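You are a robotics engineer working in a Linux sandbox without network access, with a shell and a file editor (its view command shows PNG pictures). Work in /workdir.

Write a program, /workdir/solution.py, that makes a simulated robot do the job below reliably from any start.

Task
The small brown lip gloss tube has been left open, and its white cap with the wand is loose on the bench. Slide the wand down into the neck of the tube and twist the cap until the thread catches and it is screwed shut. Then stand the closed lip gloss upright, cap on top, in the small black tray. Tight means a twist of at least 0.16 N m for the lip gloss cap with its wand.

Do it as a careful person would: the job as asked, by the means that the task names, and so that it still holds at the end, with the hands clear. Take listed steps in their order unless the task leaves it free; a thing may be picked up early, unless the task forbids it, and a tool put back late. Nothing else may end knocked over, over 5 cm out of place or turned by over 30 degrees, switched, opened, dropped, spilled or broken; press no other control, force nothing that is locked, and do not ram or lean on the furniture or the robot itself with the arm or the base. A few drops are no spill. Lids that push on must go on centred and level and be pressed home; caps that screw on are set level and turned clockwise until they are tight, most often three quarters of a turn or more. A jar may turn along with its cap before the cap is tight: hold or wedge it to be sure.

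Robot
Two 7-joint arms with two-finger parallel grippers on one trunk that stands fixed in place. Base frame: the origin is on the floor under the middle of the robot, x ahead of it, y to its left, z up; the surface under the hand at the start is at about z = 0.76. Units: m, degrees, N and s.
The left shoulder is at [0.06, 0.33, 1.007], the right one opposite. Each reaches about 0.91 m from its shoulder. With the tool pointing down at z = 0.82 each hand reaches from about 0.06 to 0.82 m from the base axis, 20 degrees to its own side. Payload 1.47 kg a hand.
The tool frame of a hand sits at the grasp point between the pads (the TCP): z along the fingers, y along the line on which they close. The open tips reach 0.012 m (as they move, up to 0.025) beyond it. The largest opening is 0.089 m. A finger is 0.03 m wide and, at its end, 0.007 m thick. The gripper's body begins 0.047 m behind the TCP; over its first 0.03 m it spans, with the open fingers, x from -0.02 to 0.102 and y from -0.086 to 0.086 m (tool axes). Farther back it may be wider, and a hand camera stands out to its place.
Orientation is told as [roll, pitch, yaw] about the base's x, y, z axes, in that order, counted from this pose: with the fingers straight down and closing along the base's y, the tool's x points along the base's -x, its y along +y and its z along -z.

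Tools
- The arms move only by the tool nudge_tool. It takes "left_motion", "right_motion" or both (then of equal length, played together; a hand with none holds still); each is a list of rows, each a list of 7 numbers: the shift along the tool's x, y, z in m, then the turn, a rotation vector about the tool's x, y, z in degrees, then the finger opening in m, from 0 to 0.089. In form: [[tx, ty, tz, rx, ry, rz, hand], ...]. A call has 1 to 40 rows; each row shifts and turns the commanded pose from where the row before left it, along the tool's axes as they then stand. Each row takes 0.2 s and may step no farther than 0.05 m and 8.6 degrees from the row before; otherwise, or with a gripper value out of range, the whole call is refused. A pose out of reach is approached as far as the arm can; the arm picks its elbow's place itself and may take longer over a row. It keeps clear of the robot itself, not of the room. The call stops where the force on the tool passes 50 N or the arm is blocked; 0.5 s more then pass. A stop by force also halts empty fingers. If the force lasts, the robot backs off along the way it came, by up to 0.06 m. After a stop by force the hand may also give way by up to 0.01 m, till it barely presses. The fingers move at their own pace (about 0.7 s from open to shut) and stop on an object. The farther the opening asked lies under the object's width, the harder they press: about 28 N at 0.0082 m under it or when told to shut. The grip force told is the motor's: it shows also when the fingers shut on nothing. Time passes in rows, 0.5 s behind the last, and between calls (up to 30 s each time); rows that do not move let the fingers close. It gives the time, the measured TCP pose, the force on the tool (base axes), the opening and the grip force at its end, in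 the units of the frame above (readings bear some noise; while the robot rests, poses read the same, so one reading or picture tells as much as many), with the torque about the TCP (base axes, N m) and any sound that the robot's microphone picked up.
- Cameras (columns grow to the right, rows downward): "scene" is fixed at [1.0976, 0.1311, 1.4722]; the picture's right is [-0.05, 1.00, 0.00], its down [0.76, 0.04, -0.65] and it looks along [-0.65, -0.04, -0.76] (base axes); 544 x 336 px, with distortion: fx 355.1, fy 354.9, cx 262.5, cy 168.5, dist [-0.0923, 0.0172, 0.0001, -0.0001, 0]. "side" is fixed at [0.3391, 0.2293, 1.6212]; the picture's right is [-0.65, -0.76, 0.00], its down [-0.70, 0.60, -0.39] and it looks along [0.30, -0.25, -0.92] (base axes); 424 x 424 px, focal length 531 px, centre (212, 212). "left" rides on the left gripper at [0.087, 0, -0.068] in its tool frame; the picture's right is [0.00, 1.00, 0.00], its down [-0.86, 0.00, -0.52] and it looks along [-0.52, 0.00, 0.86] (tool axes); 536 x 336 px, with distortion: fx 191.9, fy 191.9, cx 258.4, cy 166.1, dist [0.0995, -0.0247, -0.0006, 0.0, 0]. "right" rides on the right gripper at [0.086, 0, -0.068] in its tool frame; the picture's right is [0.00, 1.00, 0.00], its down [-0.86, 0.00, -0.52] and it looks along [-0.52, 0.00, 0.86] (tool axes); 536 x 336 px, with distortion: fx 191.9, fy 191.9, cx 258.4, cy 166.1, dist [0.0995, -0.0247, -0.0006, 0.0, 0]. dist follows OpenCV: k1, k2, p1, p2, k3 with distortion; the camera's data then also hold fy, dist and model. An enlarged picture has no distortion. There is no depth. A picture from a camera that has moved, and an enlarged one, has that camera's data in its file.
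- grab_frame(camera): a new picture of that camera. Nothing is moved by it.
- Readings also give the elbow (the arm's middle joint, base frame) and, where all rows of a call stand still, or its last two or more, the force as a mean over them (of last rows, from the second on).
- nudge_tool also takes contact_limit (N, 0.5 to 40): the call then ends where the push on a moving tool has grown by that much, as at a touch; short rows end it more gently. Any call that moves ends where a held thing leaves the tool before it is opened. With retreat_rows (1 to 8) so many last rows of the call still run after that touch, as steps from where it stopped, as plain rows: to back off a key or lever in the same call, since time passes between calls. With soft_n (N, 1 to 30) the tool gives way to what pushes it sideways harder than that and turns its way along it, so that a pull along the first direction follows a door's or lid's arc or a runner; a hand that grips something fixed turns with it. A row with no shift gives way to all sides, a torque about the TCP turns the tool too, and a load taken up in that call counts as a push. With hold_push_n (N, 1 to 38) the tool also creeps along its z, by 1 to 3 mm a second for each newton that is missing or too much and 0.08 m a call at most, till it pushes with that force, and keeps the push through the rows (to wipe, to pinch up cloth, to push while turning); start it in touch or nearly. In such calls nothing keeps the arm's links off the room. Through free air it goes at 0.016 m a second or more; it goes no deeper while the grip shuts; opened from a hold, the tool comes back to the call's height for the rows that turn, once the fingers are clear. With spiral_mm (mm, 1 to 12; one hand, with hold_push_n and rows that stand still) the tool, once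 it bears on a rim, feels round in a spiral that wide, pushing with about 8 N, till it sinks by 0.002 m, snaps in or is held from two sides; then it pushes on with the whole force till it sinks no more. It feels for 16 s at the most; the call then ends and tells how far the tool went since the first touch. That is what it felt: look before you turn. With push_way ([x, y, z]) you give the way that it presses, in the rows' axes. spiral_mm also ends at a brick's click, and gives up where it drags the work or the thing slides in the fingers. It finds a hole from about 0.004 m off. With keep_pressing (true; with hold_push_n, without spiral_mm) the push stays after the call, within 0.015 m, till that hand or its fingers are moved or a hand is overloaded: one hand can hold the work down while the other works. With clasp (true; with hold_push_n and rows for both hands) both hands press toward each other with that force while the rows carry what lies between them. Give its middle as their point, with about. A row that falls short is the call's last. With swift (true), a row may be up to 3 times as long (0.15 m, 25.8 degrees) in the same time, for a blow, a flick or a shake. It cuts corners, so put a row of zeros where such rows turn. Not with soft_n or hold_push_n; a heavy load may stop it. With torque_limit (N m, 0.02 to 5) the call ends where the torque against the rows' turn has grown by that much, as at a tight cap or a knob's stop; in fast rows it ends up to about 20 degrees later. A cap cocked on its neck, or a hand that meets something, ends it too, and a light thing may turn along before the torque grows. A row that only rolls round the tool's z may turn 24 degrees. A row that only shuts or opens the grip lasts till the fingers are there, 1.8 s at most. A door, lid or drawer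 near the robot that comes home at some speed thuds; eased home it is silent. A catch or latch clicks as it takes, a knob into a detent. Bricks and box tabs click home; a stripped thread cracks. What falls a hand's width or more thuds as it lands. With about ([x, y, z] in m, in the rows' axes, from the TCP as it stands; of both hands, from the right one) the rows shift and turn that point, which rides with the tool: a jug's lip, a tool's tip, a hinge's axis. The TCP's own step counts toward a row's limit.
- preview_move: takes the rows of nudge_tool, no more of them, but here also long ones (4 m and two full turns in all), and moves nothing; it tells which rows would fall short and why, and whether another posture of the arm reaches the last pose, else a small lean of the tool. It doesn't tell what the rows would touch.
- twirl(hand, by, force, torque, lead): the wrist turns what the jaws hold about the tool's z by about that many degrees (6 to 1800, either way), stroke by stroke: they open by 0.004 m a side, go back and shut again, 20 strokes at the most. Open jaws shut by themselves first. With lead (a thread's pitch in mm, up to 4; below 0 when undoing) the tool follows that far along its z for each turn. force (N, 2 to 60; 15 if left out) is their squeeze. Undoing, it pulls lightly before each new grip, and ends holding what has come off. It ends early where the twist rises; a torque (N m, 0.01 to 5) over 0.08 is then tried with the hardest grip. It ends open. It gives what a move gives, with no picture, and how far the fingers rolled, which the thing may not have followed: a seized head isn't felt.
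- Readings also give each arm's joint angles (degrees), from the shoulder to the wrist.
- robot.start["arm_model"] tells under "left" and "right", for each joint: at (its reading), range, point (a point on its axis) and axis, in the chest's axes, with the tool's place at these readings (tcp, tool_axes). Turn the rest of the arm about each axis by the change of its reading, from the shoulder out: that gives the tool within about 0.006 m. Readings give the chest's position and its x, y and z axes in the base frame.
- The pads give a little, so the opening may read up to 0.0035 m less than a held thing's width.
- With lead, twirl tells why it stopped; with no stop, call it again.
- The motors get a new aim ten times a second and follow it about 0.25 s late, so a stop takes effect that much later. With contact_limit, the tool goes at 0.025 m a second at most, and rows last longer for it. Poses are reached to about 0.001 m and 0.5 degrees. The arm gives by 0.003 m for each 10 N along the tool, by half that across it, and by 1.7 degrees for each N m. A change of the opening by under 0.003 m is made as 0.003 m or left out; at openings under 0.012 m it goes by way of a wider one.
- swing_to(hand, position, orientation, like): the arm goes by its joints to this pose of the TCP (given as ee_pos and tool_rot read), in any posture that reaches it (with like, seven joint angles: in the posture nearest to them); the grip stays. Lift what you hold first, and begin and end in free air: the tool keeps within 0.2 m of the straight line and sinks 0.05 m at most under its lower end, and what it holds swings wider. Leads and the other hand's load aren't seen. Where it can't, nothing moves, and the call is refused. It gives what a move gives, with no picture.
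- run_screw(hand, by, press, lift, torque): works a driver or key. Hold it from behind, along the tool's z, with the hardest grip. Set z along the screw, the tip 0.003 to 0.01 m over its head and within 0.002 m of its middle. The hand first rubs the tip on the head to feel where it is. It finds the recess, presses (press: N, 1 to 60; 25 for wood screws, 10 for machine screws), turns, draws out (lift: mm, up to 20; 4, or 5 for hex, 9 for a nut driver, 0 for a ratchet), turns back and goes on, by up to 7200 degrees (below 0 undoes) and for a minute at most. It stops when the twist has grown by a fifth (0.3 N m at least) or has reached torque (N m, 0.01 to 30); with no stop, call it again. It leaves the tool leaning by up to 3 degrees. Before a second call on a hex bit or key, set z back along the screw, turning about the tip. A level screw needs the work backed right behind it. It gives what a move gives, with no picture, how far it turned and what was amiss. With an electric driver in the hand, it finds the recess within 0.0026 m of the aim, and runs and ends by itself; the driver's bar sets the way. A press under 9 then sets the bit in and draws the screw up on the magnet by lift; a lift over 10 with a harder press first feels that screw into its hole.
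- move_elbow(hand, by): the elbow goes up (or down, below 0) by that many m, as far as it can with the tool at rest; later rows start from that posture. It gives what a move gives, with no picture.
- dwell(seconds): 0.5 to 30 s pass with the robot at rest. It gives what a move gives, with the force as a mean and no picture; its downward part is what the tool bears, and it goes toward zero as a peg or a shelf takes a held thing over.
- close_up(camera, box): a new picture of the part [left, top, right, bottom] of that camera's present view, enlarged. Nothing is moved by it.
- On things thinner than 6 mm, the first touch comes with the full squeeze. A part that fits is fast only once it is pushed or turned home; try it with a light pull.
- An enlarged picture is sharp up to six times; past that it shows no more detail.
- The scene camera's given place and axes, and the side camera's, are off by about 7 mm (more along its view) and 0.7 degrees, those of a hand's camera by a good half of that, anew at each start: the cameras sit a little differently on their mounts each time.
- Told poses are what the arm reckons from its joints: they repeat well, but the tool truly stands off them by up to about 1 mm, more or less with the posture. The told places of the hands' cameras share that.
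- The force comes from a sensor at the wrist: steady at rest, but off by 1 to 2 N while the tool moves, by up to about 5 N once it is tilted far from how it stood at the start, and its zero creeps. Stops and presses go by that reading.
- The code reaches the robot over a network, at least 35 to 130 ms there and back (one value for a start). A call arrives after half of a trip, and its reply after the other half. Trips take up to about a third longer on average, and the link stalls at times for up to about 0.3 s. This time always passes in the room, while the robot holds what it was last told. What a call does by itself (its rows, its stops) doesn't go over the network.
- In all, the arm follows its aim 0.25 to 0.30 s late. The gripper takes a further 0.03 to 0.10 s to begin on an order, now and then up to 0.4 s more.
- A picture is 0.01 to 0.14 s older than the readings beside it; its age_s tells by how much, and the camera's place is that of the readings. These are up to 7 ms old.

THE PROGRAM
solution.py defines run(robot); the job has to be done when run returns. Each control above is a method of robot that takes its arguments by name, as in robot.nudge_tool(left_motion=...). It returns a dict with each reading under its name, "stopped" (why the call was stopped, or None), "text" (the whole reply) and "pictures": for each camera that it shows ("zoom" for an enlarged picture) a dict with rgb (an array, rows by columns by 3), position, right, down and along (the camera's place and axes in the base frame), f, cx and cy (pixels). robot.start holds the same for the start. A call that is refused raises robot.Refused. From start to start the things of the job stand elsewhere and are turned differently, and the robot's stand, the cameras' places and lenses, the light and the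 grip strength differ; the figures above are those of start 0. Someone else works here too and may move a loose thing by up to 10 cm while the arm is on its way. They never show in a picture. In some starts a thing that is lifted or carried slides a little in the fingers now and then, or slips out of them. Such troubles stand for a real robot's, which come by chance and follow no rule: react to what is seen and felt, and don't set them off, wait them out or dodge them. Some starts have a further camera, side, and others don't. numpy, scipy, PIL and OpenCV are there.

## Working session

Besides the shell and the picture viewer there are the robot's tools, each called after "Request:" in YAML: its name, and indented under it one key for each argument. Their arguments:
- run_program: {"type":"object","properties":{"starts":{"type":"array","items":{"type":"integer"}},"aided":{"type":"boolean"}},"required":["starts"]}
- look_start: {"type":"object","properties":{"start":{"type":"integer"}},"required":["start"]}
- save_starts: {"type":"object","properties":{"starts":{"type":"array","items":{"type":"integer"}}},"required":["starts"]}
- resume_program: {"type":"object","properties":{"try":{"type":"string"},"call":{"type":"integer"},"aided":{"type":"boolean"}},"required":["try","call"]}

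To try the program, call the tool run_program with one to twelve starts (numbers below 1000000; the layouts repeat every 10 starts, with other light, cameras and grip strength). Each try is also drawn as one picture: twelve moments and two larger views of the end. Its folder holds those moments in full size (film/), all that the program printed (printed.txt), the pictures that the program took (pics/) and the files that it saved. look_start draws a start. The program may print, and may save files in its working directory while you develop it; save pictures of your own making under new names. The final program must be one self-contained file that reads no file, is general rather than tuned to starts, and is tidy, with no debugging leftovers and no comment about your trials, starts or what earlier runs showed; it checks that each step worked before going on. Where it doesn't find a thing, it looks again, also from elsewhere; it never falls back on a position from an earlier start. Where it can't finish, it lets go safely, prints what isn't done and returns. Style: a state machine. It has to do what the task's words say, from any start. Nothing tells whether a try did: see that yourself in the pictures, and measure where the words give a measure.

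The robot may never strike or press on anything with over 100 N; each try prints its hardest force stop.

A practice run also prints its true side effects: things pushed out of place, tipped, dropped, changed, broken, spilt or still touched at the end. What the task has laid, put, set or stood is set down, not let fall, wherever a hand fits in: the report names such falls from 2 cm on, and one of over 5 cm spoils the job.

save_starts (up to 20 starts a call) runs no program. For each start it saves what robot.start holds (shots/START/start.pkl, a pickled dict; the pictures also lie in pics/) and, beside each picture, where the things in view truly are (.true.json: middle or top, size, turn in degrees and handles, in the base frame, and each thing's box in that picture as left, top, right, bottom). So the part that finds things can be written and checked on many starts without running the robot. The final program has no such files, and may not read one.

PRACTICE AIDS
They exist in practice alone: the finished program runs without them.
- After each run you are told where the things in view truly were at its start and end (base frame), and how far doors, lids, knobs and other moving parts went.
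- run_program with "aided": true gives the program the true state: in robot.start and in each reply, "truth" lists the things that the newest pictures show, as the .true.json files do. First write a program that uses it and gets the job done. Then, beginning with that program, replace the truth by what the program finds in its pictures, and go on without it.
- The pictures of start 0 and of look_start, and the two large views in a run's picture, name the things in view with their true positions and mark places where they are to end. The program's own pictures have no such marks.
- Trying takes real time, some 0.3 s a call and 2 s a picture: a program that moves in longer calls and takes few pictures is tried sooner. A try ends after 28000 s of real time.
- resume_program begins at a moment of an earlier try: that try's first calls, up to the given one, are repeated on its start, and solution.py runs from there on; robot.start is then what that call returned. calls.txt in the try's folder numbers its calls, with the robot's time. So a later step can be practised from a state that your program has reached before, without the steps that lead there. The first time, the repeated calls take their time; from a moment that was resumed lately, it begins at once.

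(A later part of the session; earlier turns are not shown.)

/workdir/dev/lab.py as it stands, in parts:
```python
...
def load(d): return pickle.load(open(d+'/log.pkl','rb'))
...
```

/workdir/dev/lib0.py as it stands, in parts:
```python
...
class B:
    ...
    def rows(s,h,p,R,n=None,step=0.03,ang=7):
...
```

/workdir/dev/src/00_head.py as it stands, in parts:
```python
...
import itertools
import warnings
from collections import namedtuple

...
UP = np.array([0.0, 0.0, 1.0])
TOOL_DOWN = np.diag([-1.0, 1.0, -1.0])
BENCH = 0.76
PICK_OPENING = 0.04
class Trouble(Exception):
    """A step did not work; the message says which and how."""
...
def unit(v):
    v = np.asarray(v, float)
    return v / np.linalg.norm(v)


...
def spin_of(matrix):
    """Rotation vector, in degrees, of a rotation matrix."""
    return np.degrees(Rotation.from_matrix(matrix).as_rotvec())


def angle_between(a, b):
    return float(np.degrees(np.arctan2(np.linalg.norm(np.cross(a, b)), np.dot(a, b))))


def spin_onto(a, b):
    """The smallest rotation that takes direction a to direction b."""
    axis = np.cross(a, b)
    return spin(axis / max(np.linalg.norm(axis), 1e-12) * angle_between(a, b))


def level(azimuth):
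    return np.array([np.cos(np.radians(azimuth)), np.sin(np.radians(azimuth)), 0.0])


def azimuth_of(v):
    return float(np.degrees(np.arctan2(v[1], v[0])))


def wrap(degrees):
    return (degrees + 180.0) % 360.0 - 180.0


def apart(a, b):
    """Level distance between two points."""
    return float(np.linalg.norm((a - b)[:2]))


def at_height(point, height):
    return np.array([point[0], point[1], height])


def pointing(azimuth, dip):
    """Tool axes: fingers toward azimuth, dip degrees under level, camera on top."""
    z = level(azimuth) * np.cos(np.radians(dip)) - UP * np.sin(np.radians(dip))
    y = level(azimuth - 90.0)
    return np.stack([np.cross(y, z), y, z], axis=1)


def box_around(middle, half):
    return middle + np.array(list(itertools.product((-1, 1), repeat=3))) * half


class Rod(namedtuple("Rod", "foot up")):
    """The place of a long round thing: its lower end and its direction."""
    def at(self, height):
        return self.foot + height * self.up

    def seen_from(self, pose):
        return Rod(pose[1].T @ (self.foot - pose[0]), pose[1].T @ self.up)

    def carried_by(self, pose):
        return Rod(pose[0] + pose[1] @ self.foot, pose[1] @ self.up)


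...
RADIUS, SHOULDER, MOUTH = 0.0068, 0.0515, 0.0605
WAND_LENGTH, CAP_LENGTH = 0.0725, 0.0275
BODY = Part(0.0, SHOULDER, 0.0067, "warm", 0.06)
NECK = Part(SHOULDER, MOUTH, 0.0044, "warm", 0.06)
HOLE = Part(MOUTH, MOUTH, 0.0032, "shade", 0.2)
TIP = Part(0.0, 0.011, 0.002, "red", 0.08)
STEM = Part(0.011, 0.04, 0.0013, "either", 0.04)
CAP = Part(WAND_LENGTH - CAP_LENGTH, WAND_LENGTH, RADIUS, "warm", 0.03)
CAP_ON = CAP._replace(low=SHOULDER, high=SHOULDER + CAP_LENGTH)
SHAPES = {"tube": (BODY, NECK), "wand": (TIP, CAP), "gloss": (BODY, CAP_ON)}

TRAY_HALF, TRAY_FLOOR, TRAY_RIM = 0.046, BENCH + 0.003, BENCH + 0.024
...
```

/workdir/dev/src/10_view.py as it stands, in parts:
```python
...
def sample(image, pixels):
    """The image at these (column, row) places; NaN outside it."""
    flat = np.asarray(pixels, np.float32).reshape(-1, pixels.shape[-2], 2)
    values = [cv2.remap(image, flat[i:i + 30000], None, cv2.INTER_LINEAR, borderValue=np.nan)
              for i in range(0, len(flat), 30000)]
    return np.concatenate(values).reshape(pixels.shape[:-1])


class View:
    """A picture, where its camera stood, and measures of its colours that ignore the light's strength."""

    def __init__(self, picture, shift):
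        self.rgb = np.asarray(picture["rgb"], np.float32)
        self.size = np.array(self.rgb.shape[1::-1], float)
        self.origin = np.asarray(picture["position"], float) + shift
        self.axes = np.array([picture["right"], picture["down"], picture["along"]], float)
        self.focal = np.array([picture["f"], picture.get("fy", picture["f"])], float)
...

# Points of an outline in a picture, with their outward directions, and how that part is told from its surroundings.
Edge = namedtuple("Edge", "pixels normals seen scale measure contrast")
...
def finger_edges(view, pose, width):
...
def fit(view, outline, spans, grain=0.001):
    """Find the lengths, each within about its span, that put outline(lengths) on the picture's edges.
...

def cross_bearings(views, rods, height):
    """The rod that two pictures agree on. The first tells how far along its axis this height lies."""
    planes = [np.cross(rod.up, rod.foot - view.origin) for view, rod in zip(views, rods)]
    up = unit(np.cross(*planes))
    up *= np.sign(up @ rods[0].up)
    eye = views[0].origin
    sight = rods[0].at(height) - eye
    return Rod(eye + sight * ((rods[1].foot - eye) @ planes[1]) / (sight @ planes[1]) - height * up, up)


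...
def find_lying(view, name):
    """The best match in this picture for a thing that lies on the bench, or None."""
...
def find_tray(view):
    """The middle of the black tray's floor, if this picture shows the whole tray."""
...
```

```bash
cd /workdir && python3 - <<'EOF'
s=open('dev/src/10_view.py').read()
a=s.index('class View:'); b=s.index('# Points of an outline')
s=s[:a]+'''class Camera:
    """Where a camera stands and how it projects."""

    def __init__(self, picture):
        self.size = np.array(np.shape(picture["rgb"])[1::-1], float)
        self.origin = np.array(picture["position"], float)
        self.axes = np.array([picture["right"], picture["down"], picture["along"]], float)
        self.focal = np.array([picture["f"], picture.get("fy", picture["f"])], float)
        self.centre = np.array([picture["cx"], picture["cy"]], float)
        self.dist = np.asarray(picture.get("dist", np.zeros(5)), float)

    def depth(self, points):
        return (np.asarray(points) - self.origin) @ self.axes[2]

    def scale(self, point):
        """Pixels to the metre at this point."""
        return self.focal[0] / max(self.depth(point), 0.01)

    def project(self, points):
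        local = (np.asarray(points) - self.origin) @ self.axes.T
        depth = np.maximum(local[..., 2], 1e-3)
        x, y = local[..., 0] / depth, local[..., 1] / depth
        k1, k2, p1, p2, k3 = self.dist
        r2 = np.minimum(x * x + y * y, 2.5)
        gain = 1 + r2 * (k1 + r2 * (k2 + r2 * k3))
        bent = [x * gain + 2 * p1 * x * y + p2 * (r2 + 2 * x * x), y * gain + 2 * p2 * x * y + p1 * (r2 + 2 * y * y)]
        return np.stack(bent, axis=-1) * self.focal + self.centre

    def frame(self, points):
        """The box of the picture's shape that holds these points, as far as they are in view."""
        pixels = np.clip(self.project(points), 0, self.size)
        low, high = pixels.min(axis=0), pixels.max(axis=0)
        half = self.size / 2 * max(((high - low) / self.size).max(), 1 / 6)
        middle = np.clip((low + high) / 2, half, self.size - half)
        return np.r_[middle - half, middle + half]


class View(Camera):
    """A picture, with measures of its colours that hardly depend on the light's strength."""

    def __init__(self, picture):
        super().__init__(picture)
        rgb = np.asarray(picture["rgb"], np.float32)
        brightness = cv2.GaussianBlur(rgb.mean(axis=2), (0, 0), 0.7)
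        usual = max(float(np.percentile(brightness, 75)), 20.0)
        red, green, blue = cv2.split(cv2.GaussianBlur(np.log(rgb + 0.4 * usual), (0, 0), 1.0))
        self.measures = {"red": red - green, "warm": red - blue, "dark": -brightness / usual,
                         "shade": -np.log(brightness + 0.1 * usual), "either": green}

    def read(self, measure, points):
        return sample(self.measures[measure], self.project(points))


'''+s[b:]
s=s.replace('''def cross_bearings''','''def cap_rim(view, tube):
    """The height on the tube at which its brown ends, along the side that faces the camera."""
    across = unit(np.cross(tube.up, view.origin - tube.foot))
    heights = np.arange(SHOULDER - 0.012, MOUTH + 0.012, 0.0002)
    front = tube.at(heights[:, None]) + RADIUS * np.cross(across, tube.up)
    red = np.mean([view.read("red", front + side * across) for side in (-0.002, -0.001, 0.0, 0.001, 0.002)], axis=0)
    return heights[10 + np.nan_to_num(red[:-20] - red[20:]).clip(0).__mul__(1).argmax()]


def cross_bearings''')
a=s.index('def cap_rim'); b=s.index('def cross_bearings')
s=s[:a]+'''def cap_rim(view, tube):
    """The height on the tube at which its brown ends, along the side that faces the camera."""
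    across = unit(np.cross(tube.up, view.origin - tube.foot))
    heights = np.arange(SHOULDER - 0.012, MOUTH + 0.012, 0.0002)
    front = tube.at(heights[:, None]) + RADIUS * np.cross(across, tube.up)
    red = np.nan_to_num(view.read("red", front + np.linspace(-0.002, 0.002, 9)[:, None, None] * across)).mean(axis=0)
    return heights[14 + np.convolve(red, np.repeat([-1, 1], 15), "valid").argmax()]


'''+s[b:]
open('dev/src/10_view.py','w').write(s)
s=open('dev/src/00_head.py').read()
s=s.replace('import warnings\n','')
s=s.replace('''SHAPES = {"tube": (BODY, NECK), "wand": (TIP, CAP), "gloss": (BODY, CAP_ON)}''','''CAP_LOOSE = CAP._replace(low=MOUTH, high=MOUTH + CAP_LENGTH)
SHAPES = {"tube": (BODY, NECK), "wand": (TIP, CAP), "lip gloss": (BODY, CAP_ON), "loosely capped tube": (BODY, CAP_LOOSE)}''')
s=s.replace('''def box_around''','''def stance_of(rot):
    """The azimuth and dip of these tool axes."""
    azimuth = azimuth_of(rot[:, 1]) + 90.0
    return azimuth, float(np.degrees(np.arctan2(-rot[2, 2], rot[:, 2] @ level(azimuth))))


def box_around''')
a=s.index('def spin_onto'); b=s.index('def level')
s=s[:a]+s[b:]
open('dev/src/00_head.py','w').write(s)
EOF
cat > dev/src/20_arm.py <<'EOF'
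# -------------------------------------------------------------------- arms

class Arm:
    """One arm: its readings, its commanded pose, its moves and what it holds."""

    def __init__(self, rig, name):
        self.rig, self.name = rig, name
        self.side = 1.0 if name == "right" else -1.0
        start = rig.robot.start
        self.shoulder = start["chest position"] + np.dot(start["arm_model"][name]["point"][0], start["chest axes"])
        self.aim = self.pose
        self.opening = PICK_OPENING
        self.holds, self.load = None, None
        self.camera_shift = np.zeros(3)

    def read(self, key):
        return np.array(self.rig.readings[f"{self.name}_{key}"], float)

    @property
    def pose(self):
        rot = Rotation.from_euler("xyz", self.read("tool_rot"), degrees=True)
        return self.read("ee_pos"), rot.as_matrix() @ TOOL_DOWN

    @property
    def held(self):
        """Where the held thing is in the room."""
        return self.load.carried_by(self.pose)

    @property
    def dip(self):
        return stance_of(self.aim[1])[1]

    def bearing(self, point):
        """The azimuth at which the hand points straight away from its shoulder."""
        return azimuth_of(point - self.shoulder)

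    def spot(self, inward, radius, height):
        """A point by its distance from the shoulder and its angle toward the other arm."""
        return at_height(self.shoulder + radius * level(self.side * inward), height)

    def play(self, rows, **options):
        """Play rows; returns why the robot stopped, or None."""
        for first in range(0, len(rows), 40):
            part = [[*map(float, row), self.opening] for row in rows[first:first + 40]]
            stopped = self.rig.call("nudge_tool", **{self.name + "_motion": part}, **options)["stopped"]
            if stopped:
                return stopped
        return None

    def glide(self, position, azimuth, dip, step, **options):
        """Go straight to a pose, turning the way round that the last joint allows."""
        start, rot = self.aim
        rolled = -self.side * self.read("joint angles")[6] if self.dip > 60 else 0.0
        swung = rolled + wrap(stance_of(rot)[0] - self.bearing(start) - rolled)
        swing = swung + wrap(azimuth - self.bearing(position) - swung)
        if abs(swing) > 183.0:
            swing = wrap(swing)
        first = np.r_[start, self.bearing(start) + swung, self.dip]
        last = np.r_[position, self.bearing(position) + swing, dip]
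        count = 1 + int(max(np.linalg.norm(last[:3] - first[:3]) / step, np.linalg.norm(last[3:] - first[3:]) / 7.0))
        poses = [self.aim] + [(p[:3], pointing(*p[3:])) for p in np.linspace(first, last, count + 1)[1:]]
        self.aim = poses[-1]
        return self.play([np.r_[r.T @ (q - p), spin_of(r.T @ s)] for (p, r), (q, s) in zip(poses, poses[1:])], **options)

    def move(self, position, azimuth=None, dip=None, within=0.002):
        """Move through free air and check that the tool arrived."""
        azimuth = stance_of(self.aim[1])[0] if azimuth is None else azimuth
        dip = self.dip if dip is None else dip
        for _ in range(3):
            stopped = self.glide(position, azimuth, dip, 0.025)
            if stopped:
                raise Trouble(f"the {self.name} hand was {stopped}")
            off = np.linalg.norm(self.pose[0] - position)
            askew = np.linalg.norm(spin_of(self.pose[1].T @ self.aim[1]))
            if off < within and askew < 1.0:
                return
            self.aim = self.pose
        if off > 0.004 or askew > 2.0:
            raise Trouble(f"the {self.name} hand fell {off * 1000:.0f} mm and {askew:.0f} degrees short")

    def travel(self, position, dip, azimuth=None):
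        """A longer move. The hand points away from its shoulder while its dip changes."""
        if abs(dip - self.dip) > 25.0:
            if abs(wrap(stance_of(self.aim[1])[0] - self.bearing(self.aim[0]))) > 3.0:
                self.move(self.aim[0], self.bearing(self.aim[0]), within=0.004)
            self.move(position, self.bearing(position), dip, within=0.004)
        self.move(position, self.bearing(position) if azimuth is None else azimuth, dip)

    def feel(self, position, limit, step):
        """Move gently toward a position; True if something was touched on the way."""
        return self.glide(position, *stance_of(self.aim[1]), step, contact_limit=limit) is not None

    def back_off(self, distance):
        self.move(self.aim[0] - distance * self.aim[1][:, 2])

    def upright_pose(self, height, point, azimuth):
        """Position, azimuth and dip that stand the held thing upright with this height of it at the point."""
        dip = -np.degrees(np.arctan2(self.load.up[2], self.load.up[0]))
        return point - pointing(azimuth, dip) @ self.load.at(height), azimuth, dip

    def open(self, opening=PICK_OPENING):
        self.holds, self.opening = None, opening
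        self.play([np.zeros(6)])

    def shut(self):
        """Shut the fingers and check that a part of the lip gloss lies between them."""
        self.opening = 0.0
        self.play([np.zeros(6)])
        if not 0.011 < self.read("width") < 0.016:
            raise Trouble(f"the {self.name} hand shut to {self.read('width') * 1000:.1f} mm")

    def calibrate(self):
        """Find how far the hand's camera sits from its told place, from its view of the open fingers."""
        position, rot = self.pose
        view = self.rig.look(self.name, position + box_around([0.005, 0.0, 0.008], [0.02, 0.04, 0.018]) @ rot.T)
        shift, shares = fit(view, lambda shift: finger_edges(view, (position - rot @ shift, rot), self.read("width")),
                            [0.015, 0.006, 0.015], grain=0.0015)
        if shares.min() > 0.6:
            self.camera_shift = self.camera_shift + shift


class Rig:
    """The robot: its newest readings, its two arms and its cameras."""

    def __init__(self, robot):
        self.robot, self.readings = robot, robot.start
        self.arms = {name: Arm(self, name) for name in ("left", "right")}
        self.first_poses = {name: arm.pose for name, arm in self.arms.items()}
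        self.cameras = [*self.arms, *(name for name in robot.start["pictures"] if name not in self.arms)]

    def call(self, tool, **arguments):
        """Use a control, keep its readings, and notice a thing that has left a hand."""
        reply = getattr(self.robot, tool)(**arguments)
        if "left_ee_pos" in reply:
            self.readings = reply
            for arm in self.arms.values():
                if reply["stopped"] or arguments.get("hand") == arm.name:
                    arm.aim = arm.pose
            for arm in self.arms.values():
                if arm.holds and arm.read("width") < 0.009:
                    lost, arm.holds = arm.holds, None
                    raise Trouble(f"the {lost} slipped out of the {arm.name} hand")
        return reply

    def camera(self, name):
        """The named camera as it stands now."""
        camera = Camera(self.robot.start["pictures"][name])
        if name in self.arms:
            (before, was), (position, rot) = self.first_poses[name], self.arms[name].pose
            camera.origin = position + rot @ (was.T @ (camera.origin - before) + self.arms[name].camera_shift)
            camera.axes = camera.axes @ was @ rot.T
        return camera

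    def close_up(self, name, box):
        view = View(self.call("close_up", camera=name, box=[int(round(x)) for x in box])["pictures"]["zoom"])
        if name in self.arms:
            view.origin += self.arms[name].pose[1] @ self.arms[name].camera_shift
        return view

    def look(self, name, points):
        """An enlarged picture around these points."""
        return self.close_up(name, self.camera(name).frame(points))

    def scan(self, name):
        """All that a camera sees, as a whole and then in overlapping quarters."""
        size = np.tile(self.camera(name).size, 2)
        yield self.close_up(name, size * [0, 0, 1, 1])
        for top, left in itertools.product((0.25, 0.0, 0.5), repeat=2):
            yield self.close_up(name, size * [left, top, left + 0.5, top + 0.5])


EOF
cat > dev/src/30_job.py <<'EOF'
# --------------------------------------------------------------------- job

WORK = np.array([0.57, 0.0, 0.92])   # where the tube's foot is held while it is closed
HOLDER_AZIMUTH, CAPPER_AZIMUTH = 55.0, 50.0   # both turned toward the other arm
GRIP_HEIGHT = {"tube": 0.02, "loosely capped tube": 0.02, "lip gloss": 0.02, "wand": 0.062}
PICK_HEIGHT, PICK_REACH = BENCH + 0.026, 0.712
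LOOKOUT = (0.0, 0.54, 1.05)
FURTHER_LOOKOUTS = ((20.0, 0.62, 1.08), (25.0, 0.45, 1.03), (-15.0, 0.55, 1.05), (5.0, 0.38, 1.0), (10.0, 0.7, 1.05))
CARRY_DIP = 45.0
TIGHT = 0.16
MOST_TROUBLES = 14


class Job:
    """The state machine: each state is a method that returns the next state, or None at the end."""

    def __init__(self, robot):
        self.rig = Rig(robot)
        self.holder, self.capper = self.rig.arms.values()
        self.tray = None
        self.standing = None
        self.tight = False

    def run(self):
        state, troubles = self.get_ready, 0
        while state:
            try:
                state = state()
            except (Trouble, self.rig.robot.Refused) as trouble:
                print(f"{state.__name__}: {trouble}")
                troubles += 1
                state = self.take_stock if troubles < MOST_TROUBLES else self.give_up

    # States

    def get_ready(self):
        """Bring both arms into a plain posture, find the tray, and make the nearer hand the capper."""
        for arm in sorted(self.rig.arms.values(), key=lambda arm: -abs(arm.pose[0][1])):
            try:
                self.rig.call("swing_to", hand=arm.name, position=arm.spot(*LOOKOUT).tolist(),
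                              orientation=[15.0 * 0, 15.0, 180.0], like=[0.0, 0.0, 0.0, 108.0, 0.0, 57.0, 0.0])
            except self.rig.robot.Refused:
                pass
            self.stand_by(arm)
        self.tray = self.search_tray()
        self.capper, self.holder = sorted(self.rig.arms.values(), key=lambda arm: apart(arm.shoulder, self.tray))
        return self.take_tube

    def take_tube(self):
        """The holder takes the tube, with whatever sits on it, and waits at its side."""
        self.stand_by(self.capper)
        names = ["tube"] if self.capper.holds else ["lip gloss", "loosely capped tube", "tube"]
        if not self.take(self.holder, names):
            return self.take_stock
        self.stand_by(self.holder)
        return self.take_wand if self.holder.holds == "tube" and not self.capper.holds else self.size_up

    def take_wand(self):
        """The capper takes the cap and turns it so that the wand hangs down."""
        self.stand_by(self.holder)
        return self.size_up if self.take(self.capper, ["wand"]) else self.take_stock

    def size_up(self):
        """Hold the tube out, look at it with both hands' cameras, and make it stand plumb."""
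        holder, capper = self.holder, self.capper
        azimuth = capper.side * CAPPER_AZIMUTH
        if capper.dip > 25:
            capper.travel(capper.spot(24.0, 0.56, 0.97), 0.0)
        capper.move(WORK + 0.05 * UP - 0.12 * level(azimuth), azimuth, 0.0)
        for _ in range(3):
            holder.move(*holder.upright_pose(0.0, WORK, holder.side * HOLDER_AZIMUTH))
            tube = holder.held
            parts = (BODY, NECK, HOLE) if holder.holds == "tube" else SHAPES[holder.holds]
            views = [self.rig.look(arm.name, box_around(tube.at(0.055), [0.02, 0.02, 0.035])) for arm in (holder, capper)]
            own, shares = fit_rod(views[0], parts, tube, [0.014, 0.003, 0.0001], lowest=0.037)
            other, more = fit_rod(views[1], parts, own, [0.012, 0.012, 0.005], lowest=0.037)
            if min(shares.mean(), more.mean()) < 0.5:
                raise Trouble("the tube is not to be made out in the hand")
            tube = cross_bearings(views, (own, other), MOUTH)
            holder.load = tube.seen_from(holder.pose)
            if angle_between(tube.up, UP) < 1.5 and np.linalg.norm(tube.foot - WORK) < 0.006:
                return self.insert_wand if holder.holds == "tube" else self.screw_shut
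        raise Trouble("the tube does not keep its place in the hand")

    def insert_wand(self):
        """Line the wand up over the mouth, slide it in, and let go of the cap once it is all the way down."""
        holder, capper = self.holder, self.capper
        azimuth = capper.side * CAPPER_AZIMUTH
        over = capper.upright_pose(0.0, holder.held.at(MOUTH + 0.02), azimuth)
        capper.move(at_height(capper.aim[0], over[0][2]))
        capper.move(*over)
        for gap in (0.012, 0.007, 0.005, 0.006, 0.005, 0.006):
            tube, wand = self.sight_tip_and_mouth()
            if gap < 0.007 and apart(wand.foot, tube.at(MOUTH)) < 0.0007 and angle_between(wand.up, UP) < 1.5:
                break
            capper.aim = capper.pose
            capper.move(*capper.upright_pose(0.0, tube.at(MOUTH + gap), azimuth))
        else:
            raise Trouble("the wand does not line up with the mouth")
        capper.aim = capper.pose
        capper.feel(capper.aim[0] + tube.at(MOUTH - CAP.low - 0.002) - wand.foot, limit=2.5, step=0.002)
        depth = (tube.at(MOUTH) - capper.held.foot) @ tube.up
        if depth < CAP.low - 0.006:
            raise Trouble(f"the wand stopped {depth * 1000:.0f} mm down the neck")
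        capper.open(0.035)
        holder.holds = "loosely capped tube"
        capper.back_off(0.05)
        return self.screw_shut

    def screw_shut(self):
        """Take the cap from above and turn it clockwise until it is tight."""
        holder, capper = self.holder, self.capper
        capper.open(0.03)
        capper.move(at_height(capper.aim[0], WORK[2] + 0.15))
        capper.travel(capper.spot(28.0, 0.55, WORK[2] + 0.16), 90.0)
        tube = holder.held
        capper.move(tube.at(CAP_LOOSE.high + 0.035), capper.bearing(WORK) - capper.side * 10.0)
        self.peek("top")
        capper.move(tube.at(CAP_LOOSE.high + 0.004), within=0.0008)
        for _ in range(4):
            reply = self.rig.call("twirl", hand=capper.name, by=270.0, force=15.0, torque=0.2, lead=2.0)
            self.note(reply)
            if reply["stopped"]:
                break
        self.peek("screwed")
        self.tight = True
        holder.holds = "lip gloss"
        self.twist_test()
        capper.open(0.03)
        capper.move(tube.at(CAP_LOOSE.high + 0.05))
        self.peek("screwed2")
        return self.take_over

    def take_over(self):
        """The capper takes the closed lip gloss by its cap, and the holder lets go."""
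        holder, capper = self.holder, self.capper
        self.take_standing(holder.held)
        holder.open(0.06)
        holder.back_off(0.07)
        return self.set_down

    def set_down(self):
        """Carry the lip gloss to the tray, make it stand plumb, lower it until it touches and let go."""
        holder, capper = self.holder, self.capper
        for _ in range(4):
            tray, azimuth = self.tray, capper.bearing(self.tray)
            short = at_height(tray - 0.08 * level(azimuth), WORK[2] - 0.05)
            capper.move(*capper.upright_pose(0.0, at_height(short, WORK[2]), azimuth))
            capper.move(*capper.upright_pose(0.0, short, azimuth))
            self.watch(tray)
            self.tray = self.search_tray(near=tray)
            if apart(self.tray, tray) < 0.03:
                break
        self.sight_gloss()
        capper.move(*capper.upright_pose(0.0, at_height(self.tray, TRAY_RIM + 0.03), azimuth))
        self.sight_gloss()
        capper.move(*capper.upright_pose(0.0, at_height(self.tray, TRAY_RIM + 0.008), azimuth))
        touched = capper.feel(capper.aim[0] - (TRAY_RIM - TRAY_FLOOR) * UP, limit=3.0, step=0.004)
        touched = touched or capper.feel(capper.aim[0] - 0.018 * UP, limit=3.0, step=0.001)
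        gloss = self.sight_gloss()
        if not touched or abs(gloss.foot[2] - TRAY_FLOOR) > 0.008:
            raise Trouble("the lip gloss did not come to rest on the tray's floor")
        if angle_between(gloss.up, UP) > 4.0:
            raise Trouble("the lip gloss leans too much to be let go")
        self.standing = gloss
        capper.open(0.03)
        capper.back_off(0.09)
        return self.check_result

    def check_result(self):
        """See that the lip gloss stands upright inside the tray."""
        guess, self.standing = self.standing, None
        view = self.rig.look(self.holder.name, box_around(guess.at(0.04), [0.025, 0.025, 0.05]))
        gloss, shares = fit_rod(view, SHAPES["lip gloss"], guess, [0.005, 0.008, 0.003], lowest=0.02)
        if shares[0] < 0.5 or angle_between(gloss.up, UP) > 5.0:
            raise Trouble("the lip gloss did not stay standing")
        self.tray = self.search_tray(near=self.tray)
        if apart(gloss.foot, self.tray) > TRAY_HALF - RADIUS:
            self.take_standing(gloss)
            self.capper.move(self.capper.aim[0] + 0.06 * UP)
            return self.set_down
        print("The lip gloss is screwed shut and stands in the tray.")
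        return None

    def take_stock(self):
        """After a trouble: get the hands clear of each other and go on from what they hold."""
        holder, capper = self.holder, self.capper
        if self.tray is None:
            return self.get_ready
        for arm in (capper, holder):
            if not arm.holds:
                arm.open()
        if capper.holds == "lip gloss":
            capper.move(at_height(capper.aim[0], max(capper.aim[0][2], 0.9)))
            return self.set_down
        self.stand_by(capper)
        if not holder.holds:
            return self.take_tube
        if holder.holds == "tube" and not capper.holds:
            return self.take_wand
        return self.size_up

    def give_up(self):
        """Lay down what the hands hold, draw them back, and say what is not done."""
        for arm in (self.capper, self.holder):
            try:
                self.stand_by(arm)
            except (Trouble, self.rig.robot.Refused) as trouble:
                print(f"give_up: {trouble}")
        for arm in (self.capper, self.holder):
            try:
                if arm.holds:
                    self.lay_down(arm)
            except (Trouble, self.rig.robot.Refused) as trouble:
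                print(f"give_up: {trouble}")
        print("Not done: the lip gloss", "" if self.tight else "is not screwed shut and", "does not stand in the tray.")
        return None

    # Steps that several states share

    def stand_by(self, arm):
        """Draw a hand back to its own side: upright if it holds something, else looking at the bench."""
        position, rot = arm.aim
        if apart(position, WORK) < 0.04 and position[2] > WORK[2] + 0.04:
            arm.move(at_height(position, max(position[2], WORK[2] + 0.145)))
        if apart(position, WORK) < 0.04 and arm.dip < 60:
            arm.back_off(0.06)
        if arm.aim[0][2] < 0.9:
            arm.move(at_height(arm.aim[0], 0.92))
        if arm.holds:
            arm.travel(arm.spot(0.0, 0.57, 0.97), 0.0)
        else:
            arm.travel(arm.spot(*LOOKOUT), 75.0)

    def search(self, what, finder, near=None):
        """Look until two cameras, or one from two places, agree on where a thing is.

        The finder takes a view and returns None or the thing's name, its middle and its place.
        """
        sightings = []
        free = [arm for arm in (self.holder, self.capper) if not arm.holds]
        for arm, lookout in [(None, None), *((arm, lookout) for lookout in FURTHER_LOOKOUTS for arm in free)]:
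            if arm:
                self.stand_by(arm)
                arm.travel(arm.spot(*lookout), 75.0)
            found = None
            for camera in [arm.name] if arm else self.rig.cameras:
                views = self.rig.scan(camera)
                if near is not None:
                    views = itertools.chain((self.rig.look(camera, box_around(near, [0.16, 0.16, 0.0])) for _ in "1"), views)
                seen = next(filter(None, map(finder, views)), None)
                if seen:
                    found = next((s for s in sightings if s[0] == seen[0] and apart(s[1], seen[1]) < 0.03), None)
                    if found:
                        break
                    sightings.append(seen)
            if arm:
                self.stand_by(arm)
            if found:
                return found
        raise Trouble(f"the {what} was not found")

    def search_tray(self, near=None):
        def finder(view):
            middle = find_tray(view)
            return None if middle is None else ("tray", middle, middle)
        return self.search("tray", finder, near)[2]

    def take(self, arm, names):
        """Find one of these things and pick it up. False if the other hand had to fetch it nearer instead."""
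        def finder(view):
            for name in names:
                rod = find_lying(view, name)
                if rod:
                    return name, rod.at(GRIP_HEIGHT[name]), rod
            return None

        self.stand_by(arm)
        name, grip, rod = self.search(names[-1], finder)
        other = self.capper if arm is self.holder else self.holder
        if apart(grip, arm.shoulder) < max(PICK_REACH, apart(grip, other.shoulder)):
            self.pick(arm, name, rod)
            return True
        if other.holds:
            self.lay_down(other, avoid=grip)
        self.pick(other, name, rod)
        self.lay_down(other)
        return False

    def pick(self, arm, name, rod):
        """Take a lying thing from above with the tool's x along it, looking again at each height."""
        arm.open()
        grip = rod.at(GRIP_HEIGHT[name])
        radius = min(apart(grip, arm.shoulder), 0.66)
        arm.travel(arm.spot(arm.side * arm.bearing(grip), radius, 0.95), 90.0, azimuth_of(rod.up))
        for height, room, tolerance in ((None, 0.13, 1.0), (0.83, 0.06, 0.01), (PICK_HEIGHT, 0.04, 0.006)):
            if height == PICK_HEIGHT:
                arm.move(at_height(rod.at(GRIP_HEIGHT[name]), 0.825), azimuth_of(rod.up), within=0.001)
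                if arm.feel(at_height(arm.aim[0], height), limit=8.0, step=0.005):
                    raise Trouble(f"the {arm.name} hand met something beside the {name}")
            elif height:
                arm.move(at_height(rod.at(GRIP_HEIGHT[name]), height), azimuth_of(rod.up))
                arm.calibrate()
            seen = find_lying(self.rig.look(arm.name, box_around(rod.at(0.04), [room, room, RADIUS])), name)
            if seen is None or max(apart(seen.at(h), rod.at(h)) for h in (0.0, 0.07)) > 3 * tolerance:
                raise Trouble(f"the {name} is no longer where it was seen")
            rod = seen
        arm.shut()
        taken = rod.seen_from(arm.pose)
        arm.holds, arm.load = name, Rod(taken.at(GRIP_HEIGHT[name]) * [1, 0, 1] - [GRIP_HEIGHT[name], 0, 0], np.eye(3)[0])
        arm.move(at_height(arm.aim[0], 0.9))

    def lay_down(self, arm, avoid=None):
        """Lay what a hand holds on a free part of the bench that both hands reach."""
        taken = [point for point in (self.tray, avoid) if point is not None]
        spots = [np.array([0.5, y, 0.9]) for y in (0.0, -0.08, 0.08)]
        spot = max(spots, key=lambda spot: min([apart(spot, point) for point in taken] + [0.2]))
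        self.stand_by(arm)
        arm.travel(spot, 90.0)
        arm.move(at_height(spot, PICK_HEIGHT + 0.03))
        arm.feel(at_height(spot, PICK_HEIGHT - 0.004), limit=3.0, step=0.003)
        arm.open()
        self.stand_by(arm)

    def take_standing(self, gloss):
        """The capper takes the upright lip gloss by its cap, leaning so that it reaches far."""
        capper = self.capper
        middle = gloss.at(SHOULDER + CAP_LENGTH / 2)
        fingers = pointing(capper.bearing(middle), CARRY_DIP)[:, 2]
        capper.open(0.035)
        capper.travel(middle - 0.07 * fingers, CARRY_DIP)
        capper.move(middle - 0.008 * fingers, within=0.001)
        capper.shut()
        capper.holds, capper.load = "lip gloss", gloss.seen_from(capper.pose)

    def watch(self, point):
        """Turn the holder's camera toward a point."""
        holder = self.holder
        position = at_height(WORK - 0.1 * level(holder.side * HOLDER_AZIMUTH), 0.97)
        azimuth = holder.side * np.clip(holder.side * azimuth_of(point - position), 35.0, 70.0)
        holder.open(0.085)
        holder.travel(position, 12.0, azimuth)

    def sight_tip_and_mouth(self):
        """Measure the tube and the wand in the same two pictures, so that the cameras' errors cancel."""
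        holder, capper = self.holder, self.capper
        tube, wand = holder.held, capper.held
        views = [self.rig.look(holder.name, np.vstack([box_around(tube.at(0.04), 0.008), box_around(wand.at(0.035), 0.01)])),
                 self.rig.look(capper.name, np.vstack([box_around(tube.at(0.05), 0.01), box_around(wand.at(0.015), 0.008)]))]
        tubes = [fit_rod(view, (BODY, NECK, HOLE), tube, spans, lowest=0.04)
                 for view, spans in zip(views, ([0.008, 0.003, 0.0001], [0.01, 0.006, 0.0001]))]
        wands = [fit_rod(view, (TIP, STEM), wand, spans)
                 for view, spans in zip(views, ([0.01, 0.015, 0.006], [0.015, 0.003, 0.0001]))]
        if min(shares[2] for _, shares in tubes) < 0.6 or min(shares[0] for _, shares in wands) < 0.6:
            raise Trouble("the wand's tip and the tube's mouth are not both to be seen")
        tube = cross_bearings(views, [rod for rod, _ in tubes], MOUTH)
        wand = cross_bearings(views, [rod for rod, _ in wands], 0.0)
        holder.load, capper.load = tube.seen_from(holder.pose), wand.seen_from(capper.pose)
        return tube, wand

    def sight_gloss(self):
        """Measure, with the holder's camera, how the lip gloss hangs between the capper's pads."""
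        capper = self.capper
        guess = capper.held
        view = self.rig.look(self.holder.name, box_around(guess.at(0.03), [0.025, 0.025, 0.045]))
        gloss, shares = fit_rod(view, (BODY._replace(high=0.042),), guess, [0.012, 0.012, 0.006],
                                sideways=np.cross(guess.up, capper.pose[1][:, 1]))
        if shares[0] > 0.4:
            capper.load = gloss.seen_from(capper.pose)
        return capper.held


def run(robot):
    Job(robot).run()
EOF
cat > dev/hook.py <<'EOF'


# ---- dev hook
import pickle, sys
np.set_printoptions(precision=2, suppress=True, linewidth=200)
LOG=[]; T={}; TAG=['']; NAMES={'lip gloss':'tube','lip gloss cap with its wand':'cap','black make-up tray':'tray'}
_call=Rig.call
def _logged(self,tool,**a):
    r=_call(self,tool,**a)
    for t in r.get('truth') or []:
        if t['name'] in NAMES: T[t['name']]=t
    if tool in('grab_frame','close_up'):
        f=sys._getframe(1); names=[]
        while f and len(names)<6: names.append(f.f_code.co_name); f=f.f_back
        tag=next((n for n in names if n not in('close_up','look','scan','<genexpr>','<listcomp>')),'')
        LOG.append(dict(tag=TAG[0]+':'+tag,tool=tool,cam=a['camera'],pic=list(r['pictures'].values())[0],truth=dict(T),
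            shift={k:x.camera_shift for k,x in self.arms.items()},load={k:None if x.load is None else tuple(x.load) for k,x in self.arms.items()},holds={k:x.holds for k,x in self.arms.items()},
            read={k:v for k,v in self.readings.items() if k not in('pictures','truth','text')}))
    elif 'short' in r.get('text','') or 'heard' in r.get('text',''):
        print('   !',[l[:170] for l in r['text'].split('\n') if 'short' in l or 'heard' in l])
    return r
Rig.call=_logged
def _wrap(name):
    f=getattr(Job,name)
    def g(self):
        TAG[0]=name; print(f"[{self.rig.readings['time_s']:.0f}s pic{len(LOG)}] {name}",*[f"{a.name[0]}{a.read('joint angles').round().astype(int).tolist()}" for a in self.rig.arms.values()])
        return f(self)
    g.__name__=name; setattr(Job,name,g)
for n in 'get_ready take_tube take_wand size_up insert_wand screw_shut take_over set_down check_result take_stock give_up'.split(): _wrap(n)
_fit_rod=fit_rod
def fit_rod(view,parts,guess,spans,**k):
    r,s=_fit_rod(view,parts,guess,spans,**k)
    if sys._getframe(1).f_code.co_name!='fit_lying': LOG[-1].setdefault('fits',[]).append((view.origin,[tuple(p) for p in parts],tuple(guess),spans,k,tuple(r),s))
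    if sys._getframe(1).f_code.co_name not in('fit_lying','<listcomp>','sight_tip_and_mouth'): print('   fit',sys._getframe(1).f_code.co_name,'d',(r.at(0.05)-guess.at(0.05))*1000,'lean',round(angle_between(r.up,UP),1),s)
    return r,s
_s=Job.sight_tip_and_mouth
def _s2(self):
    t,w=_s(self); print('   tip-mouth',(w.foot-t.at(MOUTH))*1000,'lean %.1f %.1f'%(angle_between(t.up,UP),angle_between(w.up,UP))); return t,w
Job.sight_tip_and_mouth=_s2
def peek(self,what):
    tube=self.holder.held
    for a in (self.holder,self.capper):
        v=self.rig.look(a.name,box_around(tube.at(0.062),[0.012,0.012,0.03]))
        if a is self.holder: print('   ',what,'rim',round(cap_rim(v,tube)*1000,1),[(t['centre'],t['yaw'],t['tilt']) for n,t in T.items() if 'lip' in n])
Job.peek=peek
def note(self,r):
    c=self.capper; print('   twirl',r['stopped'],r.get('fingers rolled'),r.get('strokes'),c.pose[0]*1000,c.read('wrist_force'),c.read('joint angles'))
Job.note=note
def twist_test(self):
    c=self.capper; h=self.holder
    c.open(0.025); self.rig.call('dwell',seconds=0.5); t0=c.read('wrist_torque'); f0=c.read('wrist_force')
    c.shut(); print('   grip',c.read('gripper_force'),h.read('gripper_force'),c.read('wrist_force')-f0,c.read('wrist_torque')-t0)
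    out=[]
    for i in range(10):
        c.play([[0,0,0,0,0,3]]); out.append(round(float(t0[2]-c.read('wrist_torque')[2]),3))
    c.aim=c.pose
    print('   twist',out,c.read('wrist_force')-f0); self.peek('tested')
Job.twist_test=twist_test
def run(robot):
    try: Job(robot).run()
    finally: pickle.dump(LOG,open('log.pkl','wb'))
EOF
cat > dev/build.sh <<'EOF'
#!/bin/sh
cd /workdir; cat dev/src/[0-9]*.py "$@" > solution.py; python3 -m py_compile solution.py && wc -l solution.py
EOF
chmod +x dev/build.sh; python3 - <<'EOF'
exec(open('/workdir/dev/src/00_head.py').read())
print(Rotation.from_matrix(pointing(0,75)@TOOL_DOWN).as_euler('xyz',degrees=True))
EOF
dev/build.sh dev/hook.py
```

```text
[  0.  15. 180.]
977 solution.py
```

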